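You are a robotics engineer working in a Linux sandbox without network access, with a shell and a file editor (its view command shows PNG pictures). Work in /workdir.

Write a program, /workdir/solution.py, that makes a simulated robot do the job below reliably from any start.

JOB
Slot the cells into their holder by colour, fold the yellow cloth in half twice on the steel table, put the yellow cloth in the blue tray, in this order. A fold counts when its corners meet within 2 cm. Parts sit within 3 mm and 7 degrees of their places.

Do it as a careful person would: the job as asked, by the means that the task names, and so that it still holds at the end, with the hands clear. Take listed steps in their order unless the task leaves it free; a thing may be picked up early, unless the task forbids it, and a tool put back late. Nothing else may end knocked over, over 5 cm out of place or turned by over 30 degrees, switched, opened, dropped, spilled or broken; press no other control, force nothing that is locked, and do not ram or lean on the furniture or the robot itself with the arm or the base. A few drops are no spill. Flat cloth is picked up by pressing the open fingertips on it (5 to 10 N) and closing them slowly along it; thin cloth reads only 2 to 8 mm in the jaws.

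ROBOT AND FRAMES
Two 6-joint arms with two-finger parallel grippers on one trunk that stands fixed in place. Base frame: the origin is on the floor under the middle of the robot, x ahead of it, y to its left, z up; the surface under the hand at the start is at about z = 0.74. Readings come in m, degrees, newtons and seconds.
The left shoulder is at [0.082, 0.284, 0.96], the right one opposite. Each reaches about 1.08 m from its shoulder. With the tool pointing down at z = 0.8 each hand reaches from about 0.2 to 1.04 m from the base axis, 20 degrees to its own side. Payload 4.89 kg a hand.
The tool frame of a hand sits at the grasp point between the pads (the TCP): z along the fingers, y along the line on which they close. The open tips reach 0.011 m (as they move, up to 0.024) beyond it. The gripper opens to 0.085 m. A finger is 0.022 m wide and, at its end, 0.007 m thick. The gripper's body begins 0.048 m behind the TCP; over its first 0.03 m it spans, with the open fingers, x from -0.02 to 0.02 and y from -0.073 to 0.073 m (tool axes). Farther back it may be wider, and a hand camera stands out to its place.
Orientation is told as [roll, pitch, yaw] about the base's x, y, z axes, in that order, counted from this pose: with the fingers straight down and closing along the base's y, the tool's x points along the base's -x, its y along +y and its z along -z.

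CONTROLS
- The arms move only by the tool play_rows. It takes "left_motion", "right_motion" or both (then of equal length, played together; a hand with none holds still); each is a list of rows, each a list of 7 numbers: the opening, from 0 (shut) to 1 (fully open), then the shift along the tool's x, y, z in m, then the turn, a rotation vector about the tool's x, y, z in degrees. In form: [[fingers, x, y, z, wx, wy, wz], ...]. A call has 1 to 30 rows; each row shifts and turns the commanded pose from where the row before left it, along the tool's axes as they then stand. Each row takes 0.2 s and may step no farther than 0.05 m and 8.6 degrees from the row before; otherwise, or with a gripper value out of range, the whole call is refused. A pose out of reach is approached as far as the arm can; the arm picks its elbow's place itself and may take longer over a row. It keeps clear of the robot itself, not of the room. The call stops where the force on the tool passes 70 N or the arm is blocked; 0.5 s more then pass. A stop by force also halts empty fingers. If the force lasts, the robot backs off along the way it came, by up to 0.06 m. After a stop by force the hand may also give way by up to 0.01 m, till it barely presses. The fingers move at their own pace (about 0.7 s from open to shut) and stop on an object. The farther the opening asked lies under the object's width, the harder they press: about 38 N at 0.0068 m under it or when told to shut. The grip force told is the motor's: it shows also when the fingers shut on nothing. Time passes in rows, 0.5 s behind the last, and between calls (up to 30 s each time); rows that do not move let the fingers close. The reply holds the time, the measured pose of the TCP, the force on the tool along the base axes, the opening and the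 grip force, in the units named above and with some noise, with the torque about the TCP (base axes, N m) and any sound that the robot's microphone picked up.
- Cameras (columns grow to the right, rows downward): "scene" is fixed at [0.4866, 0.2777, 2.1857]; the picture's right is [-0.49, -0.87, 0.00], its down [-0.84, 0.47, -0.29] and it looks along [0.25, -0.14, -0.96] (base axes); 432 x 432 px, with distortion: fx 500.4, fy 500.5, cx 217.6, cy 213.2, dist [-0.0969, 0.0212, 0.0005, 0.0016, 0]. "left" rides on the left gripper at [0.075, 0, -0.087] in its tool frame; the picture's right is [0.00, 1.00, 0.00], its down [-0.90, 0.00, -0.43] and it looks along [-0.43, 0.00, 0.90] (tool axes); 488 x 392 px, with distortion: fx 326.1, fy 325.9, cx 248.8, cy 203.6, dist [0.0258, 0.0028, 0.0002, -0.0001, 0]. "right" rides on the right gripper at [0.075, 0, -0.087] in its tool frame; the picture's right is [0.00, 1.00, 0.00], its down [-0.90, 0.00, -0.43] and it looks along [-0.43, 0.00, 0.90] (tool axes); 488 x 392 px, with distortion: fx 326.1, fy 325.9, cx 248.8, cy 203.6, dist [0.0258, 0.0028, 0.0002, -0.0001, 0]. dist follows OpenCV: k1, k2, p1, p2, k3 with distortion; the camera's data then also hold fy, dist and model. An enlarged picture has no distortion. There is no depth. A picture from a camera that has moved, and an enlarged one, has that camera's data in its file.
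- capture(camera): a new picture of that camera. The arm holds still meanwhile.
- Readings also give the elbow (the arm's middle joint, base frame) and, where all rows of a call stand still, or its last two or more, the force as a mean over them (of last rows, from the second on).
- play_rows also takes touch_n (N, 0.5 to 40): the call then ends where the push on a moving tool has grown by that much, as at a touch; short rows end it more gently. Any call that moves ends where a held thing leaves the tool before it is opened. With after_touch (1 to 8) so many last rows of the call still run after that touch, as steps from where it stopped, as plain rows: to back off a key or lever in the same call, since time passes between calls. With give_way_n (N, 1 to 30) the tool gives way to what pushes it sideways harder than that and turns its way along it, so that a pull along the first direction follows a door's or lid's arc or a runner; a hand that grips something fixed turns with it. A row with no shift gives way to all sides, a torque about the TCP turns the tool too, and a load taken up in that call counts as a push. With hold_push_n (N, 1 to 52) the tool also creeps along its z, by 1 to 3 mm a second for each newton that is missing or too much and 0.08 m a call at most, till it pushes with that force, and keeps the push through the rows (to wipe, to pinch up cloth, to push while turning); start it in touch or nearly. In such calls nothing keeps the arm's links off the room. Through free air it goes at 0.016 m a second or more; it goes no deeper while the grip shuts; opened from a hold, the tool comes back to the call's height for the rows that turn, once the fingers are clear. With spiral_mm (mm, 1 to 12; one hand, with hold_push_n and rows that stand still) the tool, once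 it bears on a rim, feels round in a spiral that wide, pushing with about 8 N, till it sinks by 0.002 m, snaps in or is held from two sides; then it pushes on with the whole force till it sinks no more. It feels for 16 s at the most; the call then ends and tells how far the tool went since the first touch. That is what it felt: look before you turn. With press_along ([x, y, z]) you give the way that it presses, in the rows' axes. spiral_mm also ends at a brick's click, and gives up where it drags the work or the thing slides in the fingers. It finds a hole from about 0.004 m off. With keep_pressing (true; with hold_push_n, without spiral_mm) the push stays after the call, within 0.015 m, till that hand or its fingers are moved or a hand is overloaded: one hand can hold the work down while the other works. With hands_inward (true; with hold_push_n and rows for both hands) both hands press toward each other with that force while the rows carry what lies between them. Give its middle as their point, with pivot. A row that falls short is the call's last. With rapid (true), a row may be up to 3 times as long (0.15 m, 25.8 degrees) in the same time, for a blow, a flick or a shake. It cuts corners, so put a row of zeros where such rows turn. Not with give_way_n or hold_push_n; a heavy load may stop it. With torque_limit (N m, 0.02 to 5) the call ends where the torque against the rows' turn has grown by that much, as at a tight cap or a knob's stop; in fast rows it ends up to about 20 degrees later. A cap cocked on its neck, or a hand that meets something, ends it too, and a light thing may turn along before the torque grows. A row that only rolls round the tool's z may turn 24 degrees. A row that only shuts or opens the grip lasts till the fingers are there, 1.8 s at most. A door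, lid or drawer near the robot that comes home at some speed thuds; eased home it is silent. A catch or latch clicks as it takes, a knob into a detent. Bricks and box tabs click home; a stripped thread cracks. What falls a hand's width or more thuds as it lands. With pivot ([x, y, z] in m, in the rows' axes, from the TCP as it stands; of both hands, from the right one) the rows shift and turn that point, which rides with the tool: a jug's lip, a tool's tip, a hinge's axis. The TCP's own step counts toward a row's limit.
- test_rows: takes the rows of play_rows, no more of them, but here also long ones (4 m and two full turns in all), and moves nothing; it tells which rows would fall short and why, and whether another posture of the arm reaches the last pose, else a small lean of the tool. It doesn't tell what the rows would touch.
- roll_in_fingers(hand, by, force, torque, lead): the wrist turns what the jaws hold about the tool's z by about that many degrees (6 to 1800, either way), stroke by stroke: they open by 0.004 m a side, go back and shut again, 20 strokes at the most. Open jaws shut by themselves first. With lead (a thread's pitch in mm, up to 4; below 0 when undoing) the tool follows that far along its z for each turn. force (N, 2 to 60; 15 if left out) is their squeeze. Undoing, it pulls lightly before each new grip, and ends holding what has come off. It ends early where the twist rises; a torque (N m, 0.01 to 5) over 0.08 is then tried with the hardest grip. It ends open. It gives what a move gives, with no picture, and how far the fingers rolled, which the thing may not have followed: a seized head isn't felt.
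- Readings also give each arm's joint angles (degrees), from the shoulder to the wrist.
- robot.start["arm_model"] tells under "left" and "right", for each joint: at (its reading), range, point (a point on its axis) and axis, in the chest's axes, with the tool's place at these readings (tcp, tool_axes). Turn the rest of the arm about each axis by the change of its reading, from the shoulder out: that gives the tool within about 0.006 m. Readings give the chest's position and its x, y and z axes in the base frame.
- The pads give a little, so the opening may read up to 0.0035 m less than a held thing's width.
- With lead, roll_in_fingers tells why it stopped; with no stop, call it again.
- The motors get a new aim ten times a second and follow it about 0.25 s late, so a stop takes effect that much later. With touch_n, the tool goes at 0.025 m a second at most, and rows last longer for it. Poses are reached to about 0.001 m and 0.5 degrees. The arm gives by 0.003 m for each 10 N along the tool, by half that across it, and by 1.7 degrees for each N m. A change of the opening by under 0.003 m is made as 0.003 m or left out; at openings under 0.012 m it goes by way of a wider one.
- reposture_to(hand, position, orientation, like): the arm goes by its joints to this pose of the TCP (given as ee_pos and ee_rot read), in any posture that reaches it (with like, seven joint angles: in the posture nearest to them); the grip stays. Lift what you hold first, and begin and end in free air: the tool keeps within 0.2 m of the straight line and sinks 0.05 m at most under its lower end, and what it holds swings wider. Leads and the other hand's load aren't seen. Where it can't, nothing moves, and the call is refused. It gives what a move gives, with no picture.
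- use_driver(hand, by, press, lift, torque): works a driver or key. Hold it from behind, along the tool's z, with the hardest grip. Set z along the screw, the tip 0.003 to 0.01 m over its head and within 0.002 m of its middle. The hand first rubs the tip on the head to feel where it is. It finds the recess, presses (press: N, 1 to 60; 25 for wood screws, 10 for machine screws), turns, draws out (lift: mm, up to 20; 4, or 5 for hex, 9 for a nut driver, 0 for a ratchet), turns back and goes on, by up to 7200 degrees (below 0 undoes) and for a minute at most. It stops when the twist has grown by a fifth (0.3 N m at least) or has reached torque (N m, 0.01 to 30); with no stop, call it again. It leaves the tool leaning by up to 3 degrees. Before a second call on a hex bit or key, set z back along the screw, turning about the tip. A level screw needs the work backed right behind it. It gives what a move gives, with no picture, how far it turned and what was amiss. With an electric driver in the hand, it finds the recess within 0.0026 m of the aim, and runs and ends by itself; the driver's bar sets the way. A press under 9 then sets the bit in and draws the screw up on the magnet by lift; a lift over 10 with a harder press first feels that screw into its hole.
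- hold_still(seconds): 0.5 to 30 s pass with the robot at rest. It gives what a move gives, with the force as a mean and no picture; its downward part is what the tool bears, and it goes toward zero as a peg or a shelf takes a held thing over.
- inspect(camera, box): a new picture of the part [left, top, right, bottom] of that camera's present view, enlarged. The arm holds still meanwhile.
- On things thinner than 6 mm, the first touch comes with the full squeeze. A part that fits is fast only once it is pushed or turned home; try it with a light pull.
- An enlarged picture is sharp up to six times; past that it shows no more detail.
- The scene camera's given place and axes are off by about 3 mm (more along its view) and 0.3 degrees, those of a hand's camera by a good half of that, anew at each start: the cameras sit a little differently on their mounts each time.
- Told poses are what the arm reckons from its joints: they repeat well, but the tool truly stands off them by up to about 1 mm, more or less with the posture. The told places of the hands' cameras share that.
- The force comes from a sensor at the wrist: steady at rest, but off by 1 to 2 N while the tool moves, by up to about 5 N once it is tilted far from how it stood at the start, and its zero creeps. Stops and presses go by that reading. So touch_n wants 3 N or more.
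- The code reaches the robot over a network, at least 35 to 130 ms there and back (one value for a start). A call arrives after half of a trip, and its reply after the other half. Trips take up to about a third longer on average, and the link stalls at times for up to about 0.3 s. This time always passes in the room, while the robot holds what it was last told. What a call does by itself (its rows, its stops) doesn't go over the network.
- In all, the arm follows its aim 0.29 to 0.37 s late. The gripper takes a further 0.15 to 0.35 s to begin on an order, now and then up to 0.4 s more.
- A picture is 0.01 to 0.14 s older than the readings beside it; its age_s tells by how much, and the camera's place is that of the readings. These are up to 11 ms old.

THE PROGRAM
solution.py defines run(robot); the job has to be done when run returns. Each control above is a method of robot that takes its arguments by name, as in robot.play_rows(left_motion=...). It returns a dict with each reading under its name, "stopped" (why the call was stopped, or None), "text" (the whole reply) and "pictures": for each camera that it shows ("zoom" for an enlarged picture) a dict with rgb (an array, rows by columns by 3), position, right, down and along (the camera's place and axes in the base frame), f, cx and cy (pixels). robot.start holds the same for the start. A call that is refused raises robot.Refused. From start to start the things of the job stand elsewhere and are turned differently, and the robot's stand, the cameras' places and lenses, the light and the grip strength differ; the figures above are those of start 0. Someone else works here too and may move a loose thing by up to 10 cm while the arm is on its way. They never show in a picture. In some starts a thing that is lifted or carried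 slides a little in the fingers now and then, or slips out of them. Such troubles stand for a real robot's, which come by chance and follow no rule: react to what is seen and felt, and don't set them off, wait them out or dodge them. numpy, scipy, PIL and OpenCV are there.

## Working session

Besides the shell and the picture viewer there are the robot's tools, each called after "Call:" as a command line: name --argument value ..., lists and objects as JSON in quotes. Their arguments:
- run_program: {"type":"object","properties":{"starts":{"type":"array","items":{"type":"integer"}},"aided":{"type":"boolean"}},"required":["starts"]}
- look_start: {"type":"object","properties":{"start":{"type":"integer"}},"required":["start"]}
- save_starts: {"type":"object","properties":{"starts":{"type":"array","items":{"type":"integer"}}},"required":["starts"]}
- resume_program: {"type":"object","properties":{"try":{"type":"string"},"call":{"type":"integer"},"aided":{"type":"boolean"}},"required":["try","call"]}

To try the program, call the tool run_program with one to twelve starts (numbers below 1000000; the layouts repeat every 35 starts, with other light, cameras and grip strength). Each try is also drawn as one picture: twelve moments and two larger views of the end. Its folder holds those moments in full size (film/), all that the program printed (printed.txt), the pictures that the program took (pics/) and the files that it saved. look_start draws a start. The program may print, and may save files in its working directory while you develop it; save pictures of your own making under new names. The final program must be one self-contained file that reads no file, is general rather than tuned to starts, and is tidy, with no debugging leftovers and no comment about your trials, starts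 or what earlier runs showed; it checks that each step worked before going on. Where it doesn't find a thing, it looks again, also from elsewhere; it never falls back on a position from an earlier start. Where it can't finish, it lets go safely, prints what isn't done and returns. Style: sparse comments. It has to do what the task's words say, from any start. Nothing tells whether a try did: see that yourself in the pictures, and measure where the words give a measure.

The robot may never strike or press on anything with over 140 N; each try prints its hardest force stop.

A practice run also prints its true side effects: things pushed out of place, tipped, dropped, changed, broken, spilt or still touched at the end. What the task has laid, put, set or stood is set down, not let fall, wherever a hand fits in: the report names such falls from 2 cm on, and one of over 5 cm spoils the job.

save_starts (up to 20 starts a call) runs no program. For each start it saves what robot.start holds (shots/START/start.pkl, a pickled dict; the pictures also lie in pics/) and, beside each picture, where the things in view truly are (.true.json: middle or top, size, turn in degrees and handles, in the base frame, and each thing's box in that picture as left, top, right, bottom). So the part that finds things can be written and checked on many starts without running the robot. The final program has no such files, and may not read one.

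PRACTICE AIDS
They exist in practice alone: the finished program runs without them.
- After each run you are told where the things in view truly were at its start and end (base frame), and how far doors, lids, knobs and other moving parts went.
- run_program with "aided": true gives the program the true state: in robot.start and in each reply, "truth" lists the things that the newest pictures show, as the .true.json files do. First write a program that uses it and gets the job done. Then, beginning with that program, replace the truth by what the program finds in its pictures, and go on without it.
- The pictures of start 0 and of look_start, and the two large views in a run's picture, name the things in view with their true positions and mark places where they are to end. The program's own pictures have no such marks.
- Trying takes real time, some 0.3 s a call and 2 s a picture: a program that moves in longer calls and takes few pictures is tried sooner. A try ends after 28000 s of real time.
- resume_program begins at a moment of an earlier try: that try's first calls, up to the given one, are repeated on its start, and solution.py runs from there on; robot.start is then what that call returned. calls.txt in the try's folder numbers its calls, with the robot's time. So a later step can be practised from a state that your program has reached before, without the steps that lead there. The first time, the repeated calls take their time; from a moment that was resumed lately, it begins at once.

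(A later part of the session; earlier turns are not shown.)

Call:
run_program --starts '[21,0,2,5,10,13,14,15,17,23,27,33]' --aided true

```text
start 21: the program ran to its end; ended at 1397 s after 652 calls; force stops 0; side effects: none; picture: runs/046_start21/film.png
truly, at the start (base frame, m): red reference cell middle [0.79, 0.455, 0.764], turned 120.0 degrees; orange reference cell middle [0.734, 0.154, 0.764], turned 1.0 degrees; green reference cell middle [0.673, 0.329, 0.764], turned 85.0 degrees; blue reference cell middle [0.709, 0.055, 0.764], turned -72.0 degrees; purple reference cell middle [0.785, 0.216, 0.764], turned -52.0 degrees; pink reference cell middle [0.804, 0.114, 0.764], turned -103.0 degrees; white reference cell middle [0.771, 0.405, 0.764], turned -126.0 degrees; grey reference cell middle [0.81, 0.027, 0.764], turned 32.0 degrees; black reference cell middle [0.732, 0.109, 0.764], turned 71.0 degrees; yellow cloth middle [0.804, -0.074, 0.759], its own corners [[0.824, -0.05, 0.742], [0.814, -0.153, 0.741], [0.784, -0.179, 0.741], [0.706, 0.027, 0.768]], 29% lying open; steel table top [0.974, -0.06, 0.74], turned -90.0 degrees; cel tray top [0.79, -0.4, 0.744], turned -90.0 degrees; wooden cell holder middle [0.86, 0.25, 0.753], turned -90.0 degrees; blue tray middle [0.79, -0.4, 0.751], turned -90.0 degrees
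truly, at the end (base frame, m): red reference cell middle [0.884, 0.33, 0.772], turned -90.0 degrees; orange reference cell middle [0.885, 0.289, 0.772], turned -90.0 degrees; yellow reference cell middle [0.884, 0.249, 0.772], turned -90.0 degrees; green reference cell middle [0.884, 0.209, 0.772], turned -90.0 degrees; purple reference cell middle [0.842, 0.329, 0.772], turned -90.0 degrees; pink reference cell middle [0.842, 0.29, 0.772], turned -90.0 degrees; white reference cell middle [0.843, 0.249, 0.772], turned -90.0 degrees; grey reference cell middle [0.843, 0.209, 0.772], turned -91.0 degrees; black reference cell middle [0.844, 0.17, 0.772], turned -90.0 degrees; yellow cloth middle [0.792, -0.401, 0.748], its own corners [[0.718, -0.321, 0.749], [0.717, -0.327, 0.75], [0.713, -0.332, 0.745], [0.724, -0.324, 0.745]], 26% lying open; steel table top [0.974, -0.06, 0.74], turned -90.0 degrees; cel tray top [0.79, -0.4, 0.744], turned -90.0 degrees; blue tray middle [0.79, -0.4, 0.751], turned -90.0 degrees
rounds 3
rounds 13

start 0: the program ran to its end; ended at 1892 s after 831 calls; force stops 0; side effects: none; picture: runs/046_start0/film.png
truly, at the start (base frame, m): red reference cell middle [0.802, 0.235, 0.764], turned -163.0 degrees; orange reference cell middle [0.748, 0.224, 0.764], turned 37.0 degrees; yellow reference cell middle [0.778, 0.057, 0.764], turned -71.0 degrees; green reference cell middle [0.727, 0.258, 0.764], turned -171.0 degrees; blue reference cell middle [0.774, 0.095, 0.764], turned -50.0 degrees; purple reference cell middle [0.703, 0.19, 0.764], turned 18.0 degrees; pink reference cell middle [0.853, 0.267, 0.764], turned 5.0 degrees; white reference cell middle [0.746, 0.31, 0.764], turned 124.0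 degrees; grey reference cell middle [0.825, 0.008, 0.764], turned 49.0 degrees; black reference cell middle [0.857, 0.348, 0.764], turned -110.0 degrees; yellow cloth middle [0.892, -0.103, 0.759], its own corners [[0.913, -0.075, 0.741], [0.95, -0.172, 0.741], [0.867, -0.206, 0.741], [0.787, 0.015, 0.741]], 31% lying open; steel table top [1.074, -0.06, 0.74], turned -90.0 degrees; cel tray top [0.89, -0.4, 0.744], turned -90.0 degrees; blue tray middle [0.89, -0.4, 0.751], turned -90.0 degrees
truly, at the end (base frame, m): red reference cell middle [0.984, 0.332, 0.772], turned -91.0 degrees; orange reference cell middle [0.983, 0.292, 0.772], turned -91.0 degrees; yellow reference cell middle [0.983, 0.253, 0.772], turned -91.0 degrees; green reference cell middle [0.982, 0.212, 0.772], turned -91.0 degrees; blue reference cell middle [0.982, 0.172, 0.772], turned -91.0 degrees; purple reference cell middle [0.942, 0.333, 0.772], turned -91.0 degrees; pink reference cell middle [0.941, 0.293, 0.772], turned -91.0 degrees; white reference cell middle [0.941, 0.253, 0.772], turned -91.0 degrees; grey reference cell middle [0.941, 0.213, 0.772], turned -91.0 degrees; black reference cell middle [0.94, 0.173, 0.772], turned -91.0 degrees; yellow cloth middle [0.883, -0.41, 0.749], its own corners [[0.82, -0.331, 0.752], [0.824, -0.35, 0.748], [0.805, -0.336, 0.756], [0.812, -0.336, 0.745]], 27% lying open; steel table top [1.074, -0.06, 0.74], turned -90.0 degrees; cel tray top [0.89, -0.4, 0.744], turned -90.0 degrees
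rounds 12
rounds 13

start 2: the program ran to its end; ended at 849 s after 439 calls; force stops 0; side effects: none; picture: runs/046_start2/film.png
truly, at the start (base frame, m): red reference cell middle [0.923, 0.462, 0.764], turned 29.0 degrees; orange reference cell middle [0.85, 0.217, 0.764], turned -140.0 degrees; yellow reference cell middle [0.971, 0.04, 0.764], turned 144.0 degrees; green reference cell middle [0.814, 0.387, 0.764], turned 35.0 degrees; blue reference cell middle [0.784, 0.265, 0.764], turned -132.0 degrees; purple reference cell middle [0.748, 0.293, 0.764], turned -114.0 degrees; pink reference cell middle [0.876, 0.134, 0.764], turned -148.0 degrees; white reference cell middle [0.74, 0.413, 0.764], turned -141.0 degrees; grey reference cell middle [0.732, 0.183, 0.764], turned 112.0 degrees; black reference cell middle [0.841, 0.287, 0.764], turned 76.0 degrees; yellow cloth middle [0.876, -0.056, 0.759], its own corners [[0.884, -0.018, 0.741], [0.955, -0.097, 0.741], [0.902, -0.155, 0.741], [0.741, 0.022, 0.741]], 32% lying open; steel table top [1.074, -0.01, 0.74], turned -90.0 degrees; cel tray top [0.89, -0.35, 0.744], turned -90.0 degrees; blue tray middle [0.89, -0.35, 0.751], turned -90.0 degrees
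truly, at the end (base frame, m): red reference cell middle [0.984, 0.379, 0.772], turned -90.0 degrees; orange reference cell middle [0.984, 0.339, 0.772], turned -91.0 degrees; yellow reference cell middle [0.983, 0.3, 0.772], turned -90.0 degrees; green reference cell middle [0.984, 0.26, 0.772], turned -90.0 degrees; blue reference cell middle [0.983, 0.219, 0.772], turned -90.0 degrees; purple reference cell middle [0.942, 0.38, 0.772], turned -90.0 degrees; pink reference cell middle [0.942, 0.339, 0.772], turned -90.0 degrees; white reference cell middle [0.942, 0.299, 0.772], turned -90.0 degrees; grey reference cell middle [0.941, 0.259, 0.772], turned -90.0 degrees; black reference cell middle [0.942, 0.22, 0.772], turned -90.0 degrees; yellow cloth middle [0.892, -0.346, 0.748], its own corners [[0.818, -0.265, 0.745], [0.819, -0.268, 0.748], [0.82, -0.273, 0.745], [0.824, -0.271, 0.746]], 26% lying open; steel table top [1.074, -0.01, 0.74], turned -90.0 degrees; cel tray top [0.89, -0.35, 0.744], turned -90.0 degrees
rounds 3
rounds 4

start 5: the program ran to its end; ended at 1338 s after 614 calls; force stops 0; side effects: none; picture: runs/046_start5/film.png
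truly, at the start (base frame, m): red reference cell middle [0.876, 0.449, 0.764], turned -103.0 degrees; orange reference cell middle [0.687, 0.391, 0.764], turned 6.0 degrees; yellow reference cell middle [0.697, 0.09, 0.764], turned 1.0 degrees; green reference cell middle [0.744, 0.478, 0.764], turned -52.0 degrees; blue reference cell middle [0.718, 0.217, 0.764], turned 94.0 degrees; purple reference cell middle [0.66, 0.316, 0.764], turned -179.0 degrees; pink reference cell middle [0.846, 0.11, 0.764], turned -89.0 degrees; white reference cell middle [0.629, 0.34, 0.764], turned 48.0 degrees; grey reference cell middle [0.734, 0.295, 0.764], turned -173.0 degrees; black reference cell middle [0.659, 0.221, 0.764], turned -171.0 degrees; yellow cloth middle [0.826, -0.021, 0.757], its own corners [[0.829, 0.019, 0.741], [0.904, -0.037, 0.741], [0.862, -0.117, 0.742], [0.68, 0.042, 0.741]], 32% lying open; steel table top [0.974, -0.01, 0.74], turned -90.0 degrees; cel tray top [0.79, -0.35, 0.744], turned -90.0 degrees; blue tray middle [0.79, -0.35, 0.751], turned -90.0 degrees; wooden cell holder middle [0.86, 0.3, 0.753], turned -90.0 degrees
truly, at the end (base frame, m): red reference cell middle [0.886, 0.379, 0.772], turned -90.0 degrees; orange reference cell middle [0.887, 0.34, 0.772], turned -90.0 degrees; yellow reference cell middle [0.886, 0.3, 0.772], turned -90.0 degrees; green reference cell middle [0.886, 0.261, 0.772], turned -90.0 degrees; blue reference cell middle [0.887, 0.22, 0.772], turned -90.0 degrees; purple reference cell middle [0.844, 0.38, 0.772], turned -90.0 degrees; pink reference cell middle [0.844, 0.34, 0.772], turned -90.0 degrees; white reference cell middle [0.844, 0.3, 0.772], turned -90.0 degrees; grey reference cell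 middle [0.844, 0.26, 0.772], turned -90.0 degrees; black reference cell middle [0.844, 0.219, 0.772], turned -90.0 degrees; yellow cloth middle [0.788, -0.352, 0.748], its own corners [[0.712, -0.28, 0.751], [0.721, -0.273, 0.752], [0.714, -0.278, 0.746], [0.712, -0.281, 0.745]], 26% lying open; steel table top [0.974, -0.01, 0.74], turned -90.0 degrees; cel tray top [0.79, -0.35, 0.744], turned -90.0 degrees; blue tray middle [0.79, -0.35, 0.751], turned -90.0 degrees
rounds 6
rounds 12

start 10: the program ran to its end; ended at 1120 s after 513 calls; force stops 0; side effects: none; picture: runs/046_start10/film.png
truly, at the start (base frame, m): red reference cell middle [0.781, 0.501, 0.764], turned -115.0 degrees; orange reference cell middle [0.58, 0.284, 0.764], turned -73.0 degrees; yellow reference cell middle [0.702, 0.186, 0.764], turned -40.0 degrees; green reference cell middle [0.788, 0.275, 0.764], turned -25.0 degrees; blue reference cell middle [0.648, 0.164, 0.764], turned 125.0 degrees; purple reference cell middle [0.662, 0.291, 0.764], turned -73.0 degrees; pink reference cell middle [0.759, 0.238, 0.764], turned -24.0 degrees; white reference cell middle [0.716, 0.413, 0.764], turned 113.0 degrees; grey reference cell middle [0.758, 0.103, 0.764], turned 2.0 degrees; black reference cell middle [0.749, 0.309, 0.764], turned 5.0 degrees; yellow cloth middle [0.735, -0.05, 0.757], its own corners [[0.746, -0.005, 0.741], [0.775, -0.127, 0.741], [0.707, -0.163, 0.741], [0.613, 0.051, 0.741]], 33% lying open; steel table top [0.974, -0.01, 0.74], turned -90.0 degrees; cel tray top [0.79, -0.35, 0.744], turned -90.0 degrees; blue tray middle [0.79, -0.35, 0.751], turned -90.0 degrees; wooden cell holder middle [0.86, 0.3, 0.753], turned -90.0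 degrees
truly, at the end (base frame, m): red reference cell middle [0.883, 0.379, 0.772], turned -90.0 degrees; orange reference cell middle [0.883, 0.34, 0.772], turned -90.0 degrees; yellow reference cell middle [0.883, 0.299, 0.772], turned -90.0 degrees; green reference cell middle [0.883, 0.26, 0.772], turned -90.0 degrees; blue reference cell middle [0.884, 0.219, 0.772], turned -90.0 degrees; purple reference cell middle [0.841, 0.38, 0.772], turned -90.0 degrees; pink reference cell middle [0.841, 0.34, 0.772], turned -90.0 degrees; white reference cell middle [0.842, 0.299, 0.772], turned -90.0 degrees; grey reference cell middle [0.842, 0.26, 0.772], turned -90.0 degrees; black reference cell middle [0.842, 0.22, 0.772], turned -90.0 degrees; yellow cloth middle [0.784, -0.35, 0.748], its own corners [[0.711, -0.275, 0.746], [0.714, -0.272, 0.747], [0.708, -0.277, 0.749], [0.708, -0.278, 0.745]], 26% lying open; steel table top [0.974, -0.01, 0.74], turned -90.0 degrees; cel tray top [0.79, -0.35, 0.744], turned -90.0 degrees; blue tray middle [0.79, -0.35, 0.751], turned -90.0 degrees
rounds 4
rounds 4
Trying the cloth again: it has lost its shape

start 13: the program ran to its end; ended at 1143 s after 556 calls; force stops 0; side effects: none; picture: runs/046_start13/film.png
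truly, at the start (base frame, m): red reference cell middle [0.806, 0.37, 0.764], turned -40.0 degrees; orange reference cell middle [0.722, 0.324, 0.764], turned -39.0 degrees; yellow reference cell middle [0.763, 0.058, 0.764], turned -178.0 degrees; green reference cell middle [0.855, 0.397, 0.764], turned -177.0 degrees; blue reference cell middle [0.676, 0.183, 0.764], turned -37.0 degrees; purple reference cell middle [0.933, 0.399, 0.764], turned -105.0 degrees; pink reference cell middle [0.798, 0.145, 0.764], turned 93.0 degrees; white reference cell middle [0.744, 0.436, 0.764], turned 50.0 degrees; grey reference cell middle [0.648, 0.139, 0.764], turned -76.0 degrees; black reference cell middle [0.815, 0.224, 0.764], turned -132.0 degrees; yellow cloth middle [0.817, -0.101, 0.756], its own corners [[0.844, -0.061, 0.741], [0.857, -0.171, 0.741], [0.799, -0.223, 0.741], [0.697, -0.004, 0.742]], 34% lying open; steel table top [1.024, -0.06, 0.74], turned -90.0 degrees; cel tray top [0.84, -0.4, 0.744], turned -90.0 degrees
truly, at the end (base frame, m): red reference cell middle [0.929, 0.329, 0.772], turned -91.0 degrees; orange reference cell middle [0.929, 0.289, 0.772], turned -90.0 degrees; yellow reference cell middle [0.929, 0.249, 0.772], turned -91.0 degrees; green reference cell middle [0.929, 0.21, 0.772], turned -90.0 degrees; blue reference cell middle [0.929, 0.169, 0.772], turned -90.0 degrees; purple reference cell middle [0.887, 0.329, 0.772], turned -90.0 degrees; pink reference cell middle [0.887, 0.29, 0.772], turned -91.0 degrees; white reference cell middle [0.887, 0.249, 0.772], turned -90.0 degrees; grey reference cell middle [0.887, 0.209, 0.772], turned -90.0 degrees; black reference cell middle [0.888, 0.169, 0.772], turned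 -90.0 degrees; yellow cloth middle [0.834, -0.403, 0.751], its own corners [[0.761, -0.329, 0.753], [0.763, -0.331, 0.75], [0.775, -0.34, 0.745], [0.76, -0.331, 0.753]], 25% lying open; steel table top [1.024, -0.06, 0.74], turned -90.0 degrees; cel tray top [0.84, -0.4, 0.744], turned -90.0 degrees
rounds 11
rounds 3

start 14: the program ran to its end; ended at 1269 s after 587 calls; force stops 0; side effects: none; picture: runs/046_start14/film.png
truly, at the start (base frame, m): red reference cell middle [0.682, 0.399, 0.764], turned 30.0 degrees; orange reference cell middle [0.689, 0.352, 0.764], turned -85.0 degrees; yellow reference cell middle [0.857, 0.07, 0.764], turned -57.0 degrees; green reference cell middle [0.649, 0.513, 0.764], turned -16.0 degrees; blue reference cell middle [0.649, 0.248, 0.764], turned 64.0 degrees; purple reference cell middle [0.717, 0.479, 0.764], turned -125.0 degrees; pink reference cell middle [0.666, 0.169, 0.764], turned 21.0 degrees; white reference cell middle [0.708, 0.296, 0.764], turned -8.0 degrees; grey reference cell middle [0.779, 0.2, 0.764], turned 143.0 degrees; black reference cell middle [0.752, 0.25, 0.764], turned -98.0 degrees; yellow cloth middle [0.748, -0.014, 0.756], its own corners [[0.768, 0.025, 0.741], [0.784, -0.084, 0.741], [0.725, -0.116, 0.741], [0.658, 0.11, 0.741]], 31% lying open; steel table top [0.974, 0.04, 0.74], turned -90.0 degrees; cel tray top [0.79, -0.3, 0.744], turned -90.0 degrees; wooden cell holder middle [0.86, 0.35, 0.753], turned -90.0 degrees
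truly, at the end (base frame, m): red reference cell middle [0.883, 0.43, 0.772], turned -91.0 degrees; orange reference cell middle [0.882, 0.389, 0.772], turned -92.0 degrees; yellow reference cell middle [0.882, 0.35, 0.772], turned -91.0 degrees; green reference cell middle [0.881, 0.31, 0.772], turned -91.0 degrees; blue reference cell middle [0.881, 0.27, 0.772], turned -91.0 degrees; purple reference cell middle [0.841, 0.43, 0.772], turned -91.0 degrees; pink reference cell middle [0.84, 0.391, 0.772], turned -91.0 degrees; white reference cell middle [0.84, 0.35, 0.772], turned -91.0 degrees; grey reference cell middle [0.839, 0.311, 0.772], turned -91.0 degrees; black reference cell middle [0.839, 0.27, 0.772], turned -90.0 degrees; yellow cloth middle [0.784, -0.308, 0.749], its own corners [[0.712, -0.23, 0.755], [0.715, -0.232, 0.755], [0.708, -0.234, 0.756], [0.712, -0.235, 0.75]], 26% lying open; steel table top [0.974, 0.04, 0.74], turned -90.0 degrees; cel tray top [0.79, -0.3, 0.744], turned -90.0 degrees
rounds 13
rounds 4

start 15: the program ran to its end; ended at 1229 s after 561 calls; force stops 0; side effects: none; picture: runs/046_start15/film.png
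truly, at the start (base frame, m): red reference cell middle [0.758, 0.455, 0.764], turned 43.0 degrees; orange reference cell middle [0.743, 0.35, 0.764], turned -54.0 degrees; yellow reference cell middle [0.658, 0.057, 0.764], turned -53.0 degrees; green reference cell middle [0.643, 0.372, 0.764], turned -80.0 degrees; blue reference cell middle [0.685, 0.204, 0.764], turned -175.0 degrees; purple reference cell middle [0.787, 0.371, 0.764], turned 137.0 degrees; pink reference cell middle [0.739, 0.181, 0.764], turned -91.0 degrees; white reference cell middle [0.615, 0.241, 0.764], turned -75.0 degrees; grey reference cell middle [0.721, 0.221, 0.764], turned -35.0 degrees; black reference cell middle [0.676, 0.16, 0.764], turned 75.0 degrees; yellow cloth middle [0.747, -0.101, 0.76], its own corners [[0.751, -0.062, 0.741], [0.824, -0.142, 0.741], [0.753, -0.194, 0.741], [0.609, -0.025, 0.741]], 30% lying open; steel table top [0.974, -0.06, 0.74], turned -90.0 degrees; cel tray top [0.79, -0.4, 0.744], turned -90.0 degrees; wooden cell holder middle [0.86, 0.25, 0.753], turned -90.0 degrees; blue tray middle [0.79, -0.4, 0.751], turned -90.0 degrees
truly, at the end (base frame, m): red reference cell middle [0.885, 0.33, 0.772], turned -90.0 degrees; orange reference cell middle [0.886, 0.29, 0.772], turned -90.0 degrees; yellow reference cell middle [0.885, 0.25, 0.772], turned -90.0 degrees; green reference cell middle [0.887, 0.211, 0.772], turned -90.0 degrees; blue reference cell middle [0.886, 0.171, 0.772], turned -90.0 degrees; purple reference cell middle [0.843, 0.33, 0.772], turned -90.0 degrees; pink reference cell middle [0.844, 0.29, 0.772], turned -90.0 degrees; white reference cell middle [0.844, 0.251, 0.772], turned -90.0 degrees; grey reference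 cell middle [0.844, 0.21, 0.772], turned -90.0 degrees; black reference cell middle [0.845, 0.17, 0.772], turned -90.0 degrees; yellow cloth middle [0.784, -0.402, 0.748], its own corners [[0.71, -0.328, 0.749], [0.717, -0.321, 0.746], [0.712, -0.324, 0.745], [0.71, -0.331, 0.745]], 26% lying open; steel table top [0.974, -0.06, 0.74], turned -90.0 degrees; cel tray top [0.79, -0.4, 0.744], turned -90.0 degrees; blue tray middle [0.79, -0.4, 0.751], turned -90.0 degrees
rounds 3
rounds 13

start 17: the program ran to its end; ended at 1870 s after 918 calls; force stops 0; side effects: none; picture: runs/046_start17/film.png
truly, at the start (base frame, m): red reference cell middle [0.651, 0.322, 0.764], turned 171.0 degrees; orange reference cell middle [0.625, 0.159, 0.764], turned -13.0 degrees; yellow reference cell middle [0.8, 0.025, 0.764], turned 123.0 degrees; green reference cell middle [0.687, 0.35, 0.764], turned -26.0 degrees; blue reference cell middle [0.664, 0.241, 0.764], turned 169.0 degrees; purple reference cell middle [0.706, 0.177, 0.764], turned -169.0 degrees; pink reference cell middle [0.784, 0.207, 0.764], turned -10.0 degrees; white reference cell middle [0.738, 0.37, 0.764], turned 118.0 degrees; grey reference cell middle [0.668, 0.036, 0.764], turned -175.0 degrees; black reference cell middle [0.763, 0.171, 0.764], turned -129.0 degrees; yellow cloth middle [0.799, -0.125, 0.758], its own corners [[0.819, -0.08, 0.741], [0.855, -0.182, 0.741], [0.779, -0.24, 0.741], [0.694, -0.022, 0.741]], 31% lying open; steel table top [0.974, -0.06, 0.74], turned -90.0 degrees; cel tray top [0.79, -0.4, 0.744], turned -90.0 degrees; wooden cell holder middle [0.86, 0.25, 0.753], turned -90.0 degrees; blue tray middle [0.79, -0.4, 0.751], turned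 -90.0 degrees
truly, at the end (base frame, m): red reference cell middle [0.876, 0.329, 0.772], turned -90.0 degrees; orange reference cell middle [0.875, 0.29, 0.772], turned -91.0 degrees; yellow reference cell middle [0.874, 0.25, 0.772], turned -91.0 degrees; green reference cell middle [0.874, 0.209, 0.772], turned -91.0 degrees; blue reference cell middle [0.873, 0.17, 0.772], turned -90.0 degrees; purple reference cell middle [0.834, 0.33, 0.772], turned -91.0 degrees; pink reference cell middle [0.833, 0.291, 0.772], turned -91.0 degrees; white reference cell middle [0.832, 0.25, 0.772], turned -91.0 degrees; grey reference cell middle [0.832, 0.21, 0.772], turned -90.0 degrees; black reference cell middle [0.831, 0.17, 0.772], turned -90.0 degrees; yellow cloth middle [0.787, -0.393, 0.748], its own corners [[0.714, -0.32, 0.749], [0.727, -0.304, 0.754], [0.721, -0.309, 0.746], [0.713, -0.33, 0.759]], 27% lying open; steel table top [0.974, -0.06, 0.74], turned -90.0 degrees; cel tray top [0.79, -0.4, 0.744], turned -90.0 degrees; blue tray middle [0.79, -0.4, 0.751], turned -90.0 degrees
Trying a cell again: its label is on another side
Trying a cell again: its label is on another side
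Trying a cell again: its label is on another side
Trying a cell again: its label is on another side
Trying a cell again: its label is on another side
Trying a cell again: its label is on another side
Trying a cell again: its label is on another side
rounds 4
rounds 3
Trying the cloth again: it does not slide into place
Trying the cloth again: it is not in the fingers
Trying the cloth again: it has moved
Trying the cloth again: it does not slide into place

start 23: the program ran to its end; ended at 760 s after 396 calls; force stops 0; side effects: none; picture: runs/046_start23/film.png
truly, at the start (base frame, m): red reference cell middle [0.802, 0.317, 0.764], turned -122.0 degrees; orange reference cell middle [0.766, 0.289, 0.764], turned 10.0 degrees; yellow reference cell middle [0.821, 0.106, 0.764], turned -23.0 degrees; green reference cell middle [0.698, 0.438, 0.764], turned -63.0 degrees; blue reference cell middle [0.668, 0.054, 0.764], turned -94.0 degrees; purple reference cell middle [0.817, 0.258, 0.764], turned 151.0 degrees; pink reference cell middle [0.74, 0.138, 0.764], turned -125.0 degrees; white reference cell middle [0.837, 0.313, 0.764], turned -123.0 degrees; grey reference cell middle [0.81, 0.172, 0.764], turned 34.0 degrees; black reference cell middle [0.67, 0.127, 0.764], turned -21.0 degrees; yellow cloth middle [0.821, -0.11, 0.758], its own corners [[0.843, -0.086, 0.741], [0.856, -0.18, 0.741], [0.779, -0.202, 0.741], [0.749, 0.02, 0.741]], 28% lying open; steel table top [1.024, -0.06, 0.74], turned -90.0 degrees; cel tray top [0.84, -0.4, 0.744], turned -90.0 degrees; wooden cell holder middle [0.91, 0.25, 0.753], turned -90.0 degrees
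truly, at the end (base frame, m): red reference cell middle [0.928, 0.331, 0.772], turned -91.0 degrees; green reference cell middle [0.928, 0.211, 0.772], turned -91.0 degrees; blue reference cell middle [0.928, 0.171, 0.772], turned -90.0 degrees; purple reference cell middle [0.887, 0.331, 0.772], turned -90.0 degrees; pink reference cell middle [0.886, 0.291, 0.772], turned -91.0 degrees; grey reference cell middle [0.886, 0.211, 0.772], turned -90.0 degrees; black reference cell middle [0.886, 0.171, 0.772], turned -90.0 degrees; yellow cloth middle [0.837, -0.403, 0.748], its own corners [[0.759, -0.328, 0.752], [0.763, -0.331, 0.745], [0.762, -0.326, 0.747], [0.77, -0.324, 0.749]], 26% lying open; steel table top [1.024, -0.06, 0.74], turned -90.0 degrees; cel tray top [0.84, -0.4, 0.744], turned -90.0 degrees
rounds 2
rounds 3

start 27: the program ran to its end; ended at 895 s after 438 calls; force stops 0; side effects: none; picture: runs/046_start27/film.png
truly, at the start (base frame, m): red reference cell middle [0.803, 0.466, 0.764], turned -6.0 degrees; orange reference cell middle [0.635, 0.215, 0.764], turned 157.0 degrees; yellow reference cell middle [0.875, 0.069, 0.764], turned -135.0 degrees; green reference cell middle [0.675, 0.408, 0.764], turned -18.0 degrees; blue reference cell middle [0.73, 0.323, 0.764], turned 97.0 degrees; purple reference cell middle [0.827, 0.435, 0.764], turned -19.0 degrees; pink reference cell middle [0.738, 0.162, 0.764], turned 90.0 degrees; white reference cell middle [0.69, 0.228, 0.764], turned 136.0 degrees; grey reference cell middle [0.798, 0.152, 0.764], turned -167.0 degrees; black reference cell middle [0.784, 0.276, 0.764], turned -39.0 degrees; yellow cloth middle [0.846, -0.023, 0.758], its own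 corners [[0.863, 0.017, 0.741], [0.904, -0.081, 0.741], [0.849, -0.131, 0.741], [0.736, 0.071, 0.742]], 30% lying open; cel tray top [0.79, -0.35, 0.744], turned -90.0 degrees; blue tray middle [0.79, -0.35, 0.751], turned -90.0 degrees; wooden cell holder middle [0.86, 0.3, 0.753], turned -90.0 degrees
truly, at the end (base frame, m): red reference cell middle [0.883, 0.381, 0.772], turned -90.0 degrees; orange reference cell middle [0.883, 0.34, 0.772], turned -90.0 degrees; yellow reference cell middle [0.884, 0.3, 0.772], turned -90.0 degrees; green reference cell middle [0.884, 0.26, 0.772], turned -90.0 degrees; blue reference cell middle [0.883, 0.221, 0.772], turned -90.0 degrees; purple reference cell middle [0.841, 0.38, 0.772], turned -90.0 degrees; pink reference cell middle [0.841, 0.341, 0.772], turned -90.0 degrees; white reference cell middle [0.841, 0.3, 0.772], turned -90.0 degrees; grey reference cell middle [0.842, 0.26, 0.772], turned -90.0 degrees; black reference cell middle [0.842, 0.22, 0.772], turned -90.0 degrees; yellow cloth middle [0.788, -0.35, 0.748], its own corners [[0.718, -0.273, 0.746], [0.714, -0.277, 0.745], [0.712, -0.277, 0.749], [0.718, -0.273, 0.748]], 27% lying open; steel table top [0.974, -0.01, 0.74], turned -90.0 degrees; cel tray top [0.79, -0.35, 0.744], turned -90.0 degrees; blue tray middle [0.79, -0.35, 0.751], turned -90.0 degrees
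rounds 1
rounds 6

start 33: the program ran to its end; ended at 1107 s after 506 calls; force stops 0; side effects: none; picture: runs/046_start33/film.png
truly, at the start (base frame, m): red reference cell middle [0.854, 0.475, 0.764], turned 47.0 degrees; orange reference cell middle [0.758, 0.322, 0.764], turned -107.0 degrees; yellow reference cell middle [0.761, 0.087, 0.764], turned 119.0 degrees; green reference cell middle [0.678, 0.357, 0.764], turned 89.0 degrees; blue reference cell middle [0.713, 0.202, 0.764], turned 142.0 degrees; purple reference cell middle [0.819, 0.336, 0.764], turned 119.0 degrees; pink reference cell middle [0.833, 0.14, 0.764], turned -4.0 degrees; white reference cell middle [0.73, 0.474, 0.764], turned -24.0 degrees; grey reference cell middle [0.746, 0.233, 0.764], turned 56.0 degrees; black reference cell middle [0.784, 0.282, 0.764], turned -113.0 degrees; yellow cloth middle [0.837, -0.062, 0.758], its own corners [[0.832, -0.01, 0.741], [0.919, -0.093, 0.741], [0.858, -0.151, 0.741], [0.681, -0.025, 0.742]], 33% lying open; steel table top [1.024, -0.01, 0.74], turned -90.0 degrees; cel tray top [0.84, -0.35, 0.744], turned -90.0 degrees
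truly, at the end (base frame, m): red reference cell middle [0.933, 0.379, 0.772], turned -90.0 degrees; orange reference cell middle [0.932, 0.339, 0.772], turned -90.0 degrees; yellow reference cell middle [0.932, 0.299, 0.772], turned -90.0 degrees; green reference cell middle [0.932, 0.259, 0.772], turned -90.0 degrees; blue reference cell middle [0.932, 0.219, 0.772], turned -90.0 degrees; purple reference cell middle [0.891, 0.379, 0.772], turned -90.0 degrees; pink reference cell middle [0.891, 0.339, 0.772], turned -90.0 degrees; white reference cell middle [0.89, 0.3, 0.772], turned -90.0 degrees; grey reference cell middle [0.89, 0.26, 0.772], turned -90.0 degrees; black reference cell middle [0.89, 0.219, 0.772], turned -90.0 degrees; yellow cloth middle [0.835, -0.351, 0.749], its own corners [[0.749, -0.285, 0.745], [0.757, -0.278, 0.75], [0.769, -0.273, 0.748], [0.778, -0.272, 0.748]], 27% lying open; steel table top [1.024, -0.01, 0.74], turned -90.0 degrees; cel tray top [0.84, -0.35, 0.744], turned -90.0 degrees
rounds 13
rounds 4
```

```bash
cd /workdir; python3 dev/folds.py 046 | cut -c1-250; grep -B14 -A3 "another side" runs/046_start17/log.txt | cut -c1-170 | head -90
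```

```text
046_start0 near[39, 42] f1 [[-4,3],[-4,7]] f2 [11.0,-2.0] end [19,19,11]
046_start10 near[63, 71] f1 [[-120,-13],[-134,-33]] near[19, 34] f1 [[-5,-3],[-5,1]] f2 [1.5,1.0] end [6,6,4]
046_start13 near[34, 42] f1 [[-6,-4],[-2,-2]] f2 [0.5,3.5] end [15,11,8]
046_start14 near[35, 37] f1 [[-3,2],[-8,15]] f2 [5.5,4.0] end [7,5,6]
046_start15 near[31, 35] f1 [[-4,-1],[-1,9]] f2 [2.0,3.5] end [7,10,4]
046_start17 near[21, 38] f1 [[-1,5],[-1,8]] f2 [19.0,-6.0] near[38, 40] f1 [[1,-10],[-2,-1]] f2 [11.0,3.0] end [14,26,13]
046_start2 near[14, 37] f1 [[-1,-5],[-3,-2]] f2 [2.5,-6.5] end [6,8,3]
046_start21 near[30, 37] f1 [[-2,-8],[-3,-1]] f2 [-1.0,-0.5] end [11,11,5]
046_start23 near[33, 34] f1 [[-5,1],[-4,1]] f2 [-1.0,2.5] end [11,7,7]
046_start27 near[25, 38] f1 [[0,4],[-4,12]] f2 [5.0,-2.5] end [6,4,4]
046_start33 near[35, 36] f1 [[-6,-2],[-4,0]] f2 [3.5,1.5] end [29,13,5]
046_start5 near[34, 39] f1 [[-2,-2],[-1,3]] f2 [3.0,4.5] end [9,8,7]
[14 23] holder [0.8586 0.2508] 0.0 0.7973
[14 23] bench 0.7391 0.566 (array([ 0.7829, -0.4002]), -0.68206787109375) (array([0.8586, 0.2508, 0.7651]), 0.0)
[30 40] match 0.048 [(2, 0.8, 0.025, -0.53), (0, 0.65, 0.322, -0.51), (1, 0.624, 0.158, -0.45), (4, 0.663, 0.24, -0.42), (9, 0.762, 0.172, -0.37), (6, 0.783, 0.208, -0.41
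[32 53]   confirm [0.6521 0.3225 0.7871] -9.0153 0.8643 [-0.3297  1.3439  0.8218] 0.0861
[34 57]   confirm [0.6501 0.3231 0.7871] -9.0153 0.8688 [-0.336   1.363   0.8402] 0.0736
[34 57]   marks [0.0059 0.0076    nan    nan] [0.729  0.677  0.6031 0.6423]
[34 57] slot 0 [0.6501 0.3231 0.7871] 170.9847 False [0] 0.0169
[36 61]   confirm [0.649  0.3207 0.7871] 171.4845 0.8852 [-0.3119  1.4225  0.8915] 0.0561
[36 61]   label [0.0052    nan    nan    nan]
[36 61] TROUBLE 0 its label is on another side
[55 84] match 0.048 [(2, 0.799, 0.025, -0.54), (0, 0.65, 0.323, -0.52), (1, 0.624, 0.162, -0.44), (4, 0.663, 0.24, -0.39), (6, 0.783, 0.209, -0.43), (3, 0.687, 0.349, -0.
[57 97]   confirm [0.6524 0.3222 0.7871] -8.9768 0.8643 [-0.3506  1.3509  0.8132] 0.0949
[59 100]   confirm [0.6499 0.3232 0.7871] -8.9768 0.8681 [-0.3425  1.3515  0.8311] 0.0843
[59 100]   marks [0.0063 0.0065    nan    nan] [0.7072 0.6182 0.6014 0.6739]
[59 100] slot 0 [0.6499 0.3232 0.7871] 171.0232 False [0] 0.0168
[61 105]   confirm [0.6488 0.3207 0.7871] 171.9514 0.8842 [-0.2858  1.3938  0.8774] 0.031
[61 105]   label [0.0044    nan    nan    nan]
[61 105] TROUBLE 0 its label is on another side
[80 125] match 0.048 [(2, 0.799, 0.025, -0.54), (0, 0.65, 0.323, -0.52), (1, 0.624, 0.162, -0.49), (4, 0.663, 0.24, -0.41), (6, 0.783, 0.208, -0.45), (9, 0.761, 0.172, -0
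[82 135]   confirm [0.6523 0.3225 0.7871] -9.4748 0.864 [-0.3306  1.3381  0.8082] 0.0951
[84 138]   confirm [0.6498 0.3231 0.7871] -8.5466 0.8673 [-0.3347  1.3502  0.8303] 0.0818
[84 138]   marks [0.0052 0.0065    nan    nan] [0.7244 0.6546 0.6033 0.6314]
[84 138] slot 0 [0.6498 0.3231 0.7871] 171.4534 False [0] 0.0172
[86 143]   confirm [0.6488 0.3206 0.7871] 171.4534 0.8868 [-0.2972  1.4311  0.9087] 0.057
[86 143]   label [0.006   nan   nan   nan]
[86 143] TROUBLE 0 its label is on another side
[91 153]   confirm [0.6263 0.1586 0.7871] 79.5317 0.8229 [-0.1251  0.7621  1.4655] 0.1182
[93 157]   confirm [0.6247 0.1606 0.7871] 75.5487 0.8241 [-0.0965  0.7336  1.4752] 0.1066
[93 157]   marks [0.1958    nan 0.0062 0.0056] [0.5973 0.4765 0.6882 0.525 ]
--
[167 269]   label [0.3214    nan    nan    nan]
[170 274]   grip 0.0125 [0.1 0.2 0.5] [-0.0007 -0.0002 -0.0005] [-0.2    -0.0001  0.038 ]
[172 277]   hole [-0.0019  0.0001] 0.7969 0.025
[172 277]   held 0.0006 0.0024 0 0.0125
[173 278]   near [-0.5614 -0.5264  6.1959]
[174 280]   insert True [-0.3625 -0.5225 -0.2041] [-0.2  0.2  0.3]
[175 281]   PUSH [-0.3625 -0.5225 -0.3041] [-0.4  0.2  0.2]
[176 287]   SPIRAL [  2.1368   0.966  -18.3116] [-0.6  0.3  1.4] stopped in row 3 (left hand): it sank and bears again, or is held from two sides; the commanded pose is n
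[180 292]   confirm [0.738  0.3718 0.7871] -61.9644 0.7432 [0.6745 0.0193 0.0385] 0.1048
[182 296]   confirm [0.7394 0.3693 0.7871] -62.8927 0.7747 [0.6823 0.0521 0.1002] 0.0914
[182 296]   marks [0.0048 0.0057    nan    nan] [0.6578 0.6878 0.2979 0.39  ]
[182 296] slot 7 [0.7394 0.3693 0.7871] 117.1073 False [0] 0.1734
[184 301]   confirm [0.7363 0.3706 0.7871] 117.1073 0.7622 [0.8762 0.0392 0.0663] 0.0303
[184 301]   label [0.0058    nan    nan    nan]
[184 301] TROUBLE 7 its label is on another side
[203 320] match 0.048 [(0, 0.65, 0.321, -0.49), (9, 0.762, 0.173, -0.33), (7, 0.736, 0.37, -0.28), (8, 0.666, 0.035, -0.07)]
[205 331]   confirm [0.7382 0.3716 0.7871] 26.8778 0.7369 [0.6575 0.0163 0.0388] 0.1148
[207 335]   confirm [0.7393 0.3697 0.7871] 28.3058 0.7661 [0.6665 0.0531 0.0975] 0.1007
[207 335]   marks [0.0053    nan    nan 0.0042] [0.6231 0.3053 0.3812 0.6285]
[207 335] slot 7 [0.7393 0.3697 0.7871] 118.3058 False [0] 0.075
[209 340]   confirm [0.7362 0.3711 0.7871] 117.5369 0.751 [0.866  0.0395 0.0642] 0.0261
[209 340]   label [0.0046    nan    nan    nan]
[209 340] TROUBLE 7 its label is on another side
[228 361] match 0.048 [(0, 0.65, 0.324, -0.53), (9, 0.761, 0.172, -0.32), (7, 0.737, 0.372, -0.31), (8, 0.666, 0.035, -0.11)]
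[230 372]   confirm [0.739  0.3707 0.7871] 29.1157 0.7137 [0.6508 0.0379 0.0784] 0.1101
[232 375]   confirm [0.7368 0.371  0.7871] 28.3468 0.6962 [0.7756 0.0179 0.0396] 0.0558
--
[274 442]   check 6 [-0.0013 -0.0018  0.    ] 0.8196 0.1207
[276 443]   check 2 [-0.0011 -0.0008  0.    ] 0.7851 0.0382
[276 443]   check 3 [-0.0023 -0.0024  0.    ] 0.8274 0.0778
[276 443]   check 4 [-0.0031 -0.0025  0.    ] 0.8133 0.0291
[276 443]   check 7 [-0.0023  0.0003  0.    ] 0.8123 0.0282
[276 443]   check 8 [-0.003  -0.0009  0.    ] 0.7351 0.0281
[276 443]   check 9 [-0.0043 -0.0023  0.    ] 0.7731 0.0329
[292 460] match 0.048 [(0, 0.65, 0.323, -0.53)]
[294 473]   confirm [0.6524 0.3224 0.7871] -9.4839 0.8628 [-0.3794  1.3341  0.8072] 0.1169
[296 476]   confirm [0.65   0.3234 0.7871] -9.4839 0.8672 [-0.3686  1.3422  0.8264] 0.1019
[296 476]   marks [0.0055 0.007     nan    nan] [0.6656 0.6228 0.5906 0.6644]
[296 476] slot 0 [0.65   0.3234 0.7871] 170.5161 False [0] 12.0118
[298 481]   confirm [0.649  0.3208 0.7871] 171.2851 0.8845 [-0.2906  1.4121  0.8844] 0.0399
[298 481]   label [0.006   nan   nan   nan]
[298 481] TROUBLE 0 its label is on another side
[317 503] match 0.048 [(0, 0.65, 0.323, -0.53)]
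[319 516]   confirm [0.6523 0.3221 0.7871] -9.8707 0.8562 [-0.3606  1.3041  0.7816] 0.1359
[321 519]   confirm [0.6499 0.3232 0.7871] -8.9425 0.8631 [-0.3791  1.3316  0.8154] 0.1152
[321 519]   marks [0.0068 0.0057    nan    nan] [0.6281 0.6158 0.5914 0.6216]
[321 519] slot 0 [0.6499 0.3232 0.7871] 171.0575 False [0] 12.012
[323 524]   confirm [0.6489 0.3209 0.7871] 171.9858 0.881 [-0.3187  1.4198  0.8934] 0.0579
[323 524]   label [0.0048    nan    nan    nan]
[323 524] TROUBLE 0 its label is on another side
[342 546] match 0.048 [(0, 0.65, 0.321, -0.51)]
[344 558]   confirm [0.6505 0.3235 0.7871] -10.1146 0.838 [-0.3684  1.3113  0.8082] 0.1245
[346 562]   confirm [0.6523 0.3219 0.7871] -10.6144 0.8336 [-0.3793  1.3233  0.8019] 0.1241
```

```bash
cd /workdir && sed -n 1,77p src/b_sight.py; sed -n 150,260p src/b_sight.py
```

```text
# ---------------------------------------------------------------- fitting shapes to pictures

def contrast(view, ends, blur):
    """The step in tone across each of the segments; blur is in pixels."""
    image = cv2.GaussianBlur(view.tones, (0, 0), blur)
    px = view.project(ends).astype(np.float32)
    start, run = px[..., :1, :], px[..., 1:, :] - px[..., :1, :]
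    normal = run[..., ::-1] * np.float32([-blur, blur]) / (np.linalg.norm(run, axis=-1, keepdims=True) + 1e-6)
    spots = start + np.linspace(0.15, 0.85, 6, dtype=np.float32)[:, None] * run
    steps = read(image, spots + normal) - read(image, spots - normal)
    halves = steps[..., :3, :].mean(-2), steps[..., 3:, :].mean(-2)
    agreed = np.sqrt(np.maximum((halves[0] * halves[1]) @ np.float32([1, 0.5, 0.3]), 0))
    return agreed / (agreed + 0.06)


def search(score, start, spans, first=9, blur=0.0006, finest=0.00035):
    """The best parameters on grids that shrink along with the blur (m) handed to score."""
    best, spans, count = np.array(start, float), np.array(spans, float), np.broadcast_to(first, len(start))
    for _ in range(6):
        axes = [np.linspace(-s, s, n) if s else [0.0] for s, n in zip(spans, count)]
        trials = best + np.array(list(itertools.product(*axes)))
        values = score(trials, max(blur, finest))
        best = trials[np.argmax(values)]
        spans, count, blur = spans * 2.6 / (count - 1), np.full(len(best), 5), blur * 0.7
    return best, float(values.max())


def ring(length, width):
    """The sides of a level rectangle about the origin."""
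    corners = at(np.array([[-1, -1], [1, -1], [1, 1], [-1, 1]]) * [length / 2, width / 2], 0.0)
    return np.stack([corners, np.roll(corners, -1, 0)], 1)


def placed(shape, origins, rots):
    return np.einsum("nij,...j->n...i", rots, shape) + origins.reshape(len(rots), *[1] * (shape.ndim - 1), 3)


def fit_level(view, shape, xy, z, yaw, reach, swing, **options):
    """Fits segments that lie on a level plane; gives their place, turn and score."""
    scale = view.scale(at(xy, z))

    def score(trials, blur):
        ends = placed(shape, at(trials[:, :2], z), turn("z", trials[:, 2:]))
        return (contrast(view, ends, max(0.8, blur * scale)) * view.shows(ends).all(-1)).mean(-1)

    best, value = search(score, [*xy[:2], yaw], [reach, reach, swing], **options)
    return best[:2], best[2], value


def is_cloth(t):
    return (t[..., 2] > 0.6) & (np.abs(t[..., 1] - 0.14 * t[..., 2]) < 0.16)


def is_wood(t):
    return (np.abs(t[..., 2] - 0.65) < 0.33) & (np.abs(t[..., 1] - 0.5 * t[..., 2]) < 0.11)


def is_blue(t):
    return (t[..., 2] < -0.3) & (t[..., 1] < -0.1)


def disc(radius):
    size = 2 * int(round(radius)) + 1
    return cv2.getStructuringElement(cv2.MORPH_ELLIPSE, (size, size))


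def vote(views, grid, z, test):
    """Where most of the views that show a spot of the plane pass the test there."""
    tally = 0
    for view in views:
        tones, shown = grid.picture(view, z)
        tally = tally + shown * (2 * test(tones) - 1)
    return tally > 0


    edges, normals = [], []
    for side, after in zip(SIDES, np.roll(SIDES, -1, 0)):
        a, b = (side - after) * CELL / 2, (side + after) * CELL / 2
        edges += [(a - upper * UP, b - upper * UP), (b - upper * UP, b - lower * UP), (a - lower * UP, b - lower * UP)]
        normals += [(side, UP), (side, after), (side, -UP)]
    return np.array(edges), np.array(normals)


CAP_BOX, GLASS_BOX = box(0, CAP), box(CAP, TALL)
LABEL = ring(0.0052, 0.0111) @ turn("y", 90) + [-0.0063, 0, -0.0171]


def box_score(view, shape, origins, rots, blur):
    ends, normals = placed(shape[0], origins, rots), placed(shape[1], 0 * origins, rots)
    sight = view.origin - ends[:, :, :1]
    facing = (normals * sight).sum(-1).max(-1) / np.linalg.norm(sight[:, :, 0], axis=-1)
    weight = np.clip(facing * 8, 0, 1) * view.shows(ends).all(-1)
    steps = contrast(view, ends, max(0.7, blur * view.scale(origins[0])))
    return (steps * weight).sum(-1) / np.maximum(weight.sum(-1), 5)


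def cap_tone(view, origin, rot):
    spots = at(list(itertools.product((-0.0025, 0, 0.0025), repeat=2)), 0.0)
    return np.median(view.sample(origin + spots @ rot.T), 0)


def unlike(a, b):
    return float(np.linalg.norm((np.asarray(a) - b) * [0.6, 1, 0.7]))


def fit_cap(views, origin, yaw, reach, swing, **options):
    """Fits a cap whose top is level and at the origin's height."""
    def score(trials, blur):
        origins, rots = at(trials[:, :2], origin[2]), turn("z", trials[:, 2:])
        return np.mean([box_score(v, CAP_BOX, origins, rots, blur) for v in views], 0)

    best, value = search(score, [*origin[:2], yaw], [reach, reach, swing], **options)
    return at(best, origin[2]), best[2], value


def cap_spots(views, grid, z):
    """Places on the plane where the views agree on a square of a cap's size, the clearest first."""
    half, span = CELL / 2 / grid.step, np.arange(-8, 9.0)
    total, count = 0, 0
    for view in views:
        tones, shown = grid.picture(view, z)
        shown = ndimage.binary_erosion(shown, iterations=6)
        answers = []
        for yaw in range(0, 90, 15):
            sides = []
            for normal in map(heading, yaw + 90 * np.arange(4)):
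                out = span[:, None] * normal[0] + span * normal[1] - half
                along = span[:, None] * normal[1] - span * normal[0]
                kernel = out * np.exp(-out ** 2 / 1.2 - (along / (0.75 * half)) ** 4)
                kernel = np.where(kernel > 0, kernel / kernel[kernel > 0].sum(), kernel / -kernel[kernel < 0].sum())
                step = cv2.filter2D(tones, -1, kernel.astype(np.float32))
                sides.append(np.log1p(np.sqrt(step ** 2 @ np.float32([1, 0.5, 0.3])) / 0.03))
            answers.append(shown * (np.mean(sides, 0) + np.min(sides, 0)) / 2)
        total, count = total + np.array(answers), count + shown
    total = total / (count + 0.4)
    best = total.max(0)
    peaks = np.argwhere((best == ndimage.maximum_filter(best, int(3 * half))) & (best > 0.9))
    return [(at(grid.place(p), z), 15.0 * total[:, p[0], p[1]].argmax(), best[tuple(p)])
            for p in sorted(peaks, key=lambda p: -best[tuple(p)])]


def lettering(view, origin, rot):
    """For each side of the cell, how much dark print shows where a label would be; nan if unseen."""
    marks = np.full(4, np.nan)
    u, z = np.meshgrid(np.linspace(-0.005, 0.005, 50), np.linspace(-0.0143, -0.0198, 28))
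    for k, side in enumerate(SIDES):
        points = origin + (side * CELL / 2 + u[..., None] * np.cross(UP, side) + z[..., None] * UP) @ rot.T
        if rot @ side @ unit(view.origin - points[14, 25]) > 0.22 and view.shows(points).all():
            patch = cv2.GaussianBlur(view.sample(points)[..., 0], (0, 0), 0.8)
            marks[k] = cv2.morphologyEx(patch, cv2.MORPH_BLACKHAT, np.ones((1, 11), np.uint8))[4:-4].mean()
    return marks


def body_side(view, origin, yaw):
    """For a lying cell, how well its glass fits in each of the four ways that it may point."""
    rots = turn("z", yaw + 90 * np.arange(4)[:, None]) @ turn("y", -90)
    return box_score(view, GLASS_BOX, origin - CELL / 2 * UP + CAP / 2 * rots[:, :, 2], rots, 0.0004)


def between_fingers(view, position, rot):
    """How far along the tool's y the middle of the jaws shows, by the edges of their light plates."""
    y = np.arange(-200, 201) * 0.0001
    face = np.array([[(0.011, v, z) for v in y] for z in np.linspace(-0.002, 0.005, 15)])
    slope = ndimage.gaussian_filter1d(view.sample(position + face @ rot.T)[..., 0].mean(0), 2, order=1)
    middles, scales = np.array(list(itertools.product(y[140:261], np.arange(0.85, 1.15, 0.01)))).T
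    edges = middles[:, None] + scales[:, None] * [-0.0124, -0.0074, 0.0074, 0.0124]
    return middles[np.argmax(np.sqrt(np.maximum(np.interp(edges, y, slope) * [1, -1, 1, -1], 0)).sum(1))]


def fit_label(view, origin, rot, way, reach):
    """How far along the way the held cell's label shows from where it should be."""
    shape = np.concatenate([LABEL, CAP_BOX[0][[0, 2]]]) @ rot.T

    def score(trials, blur):
        return contrast(view, shape + (origin + trials * way)[:, None, None], blur * view.scale(origin)).mean(-1)

    return search(score, [0.0], [reach], first=61, blur=0.0002, finest=0.00015)[0][0]
```

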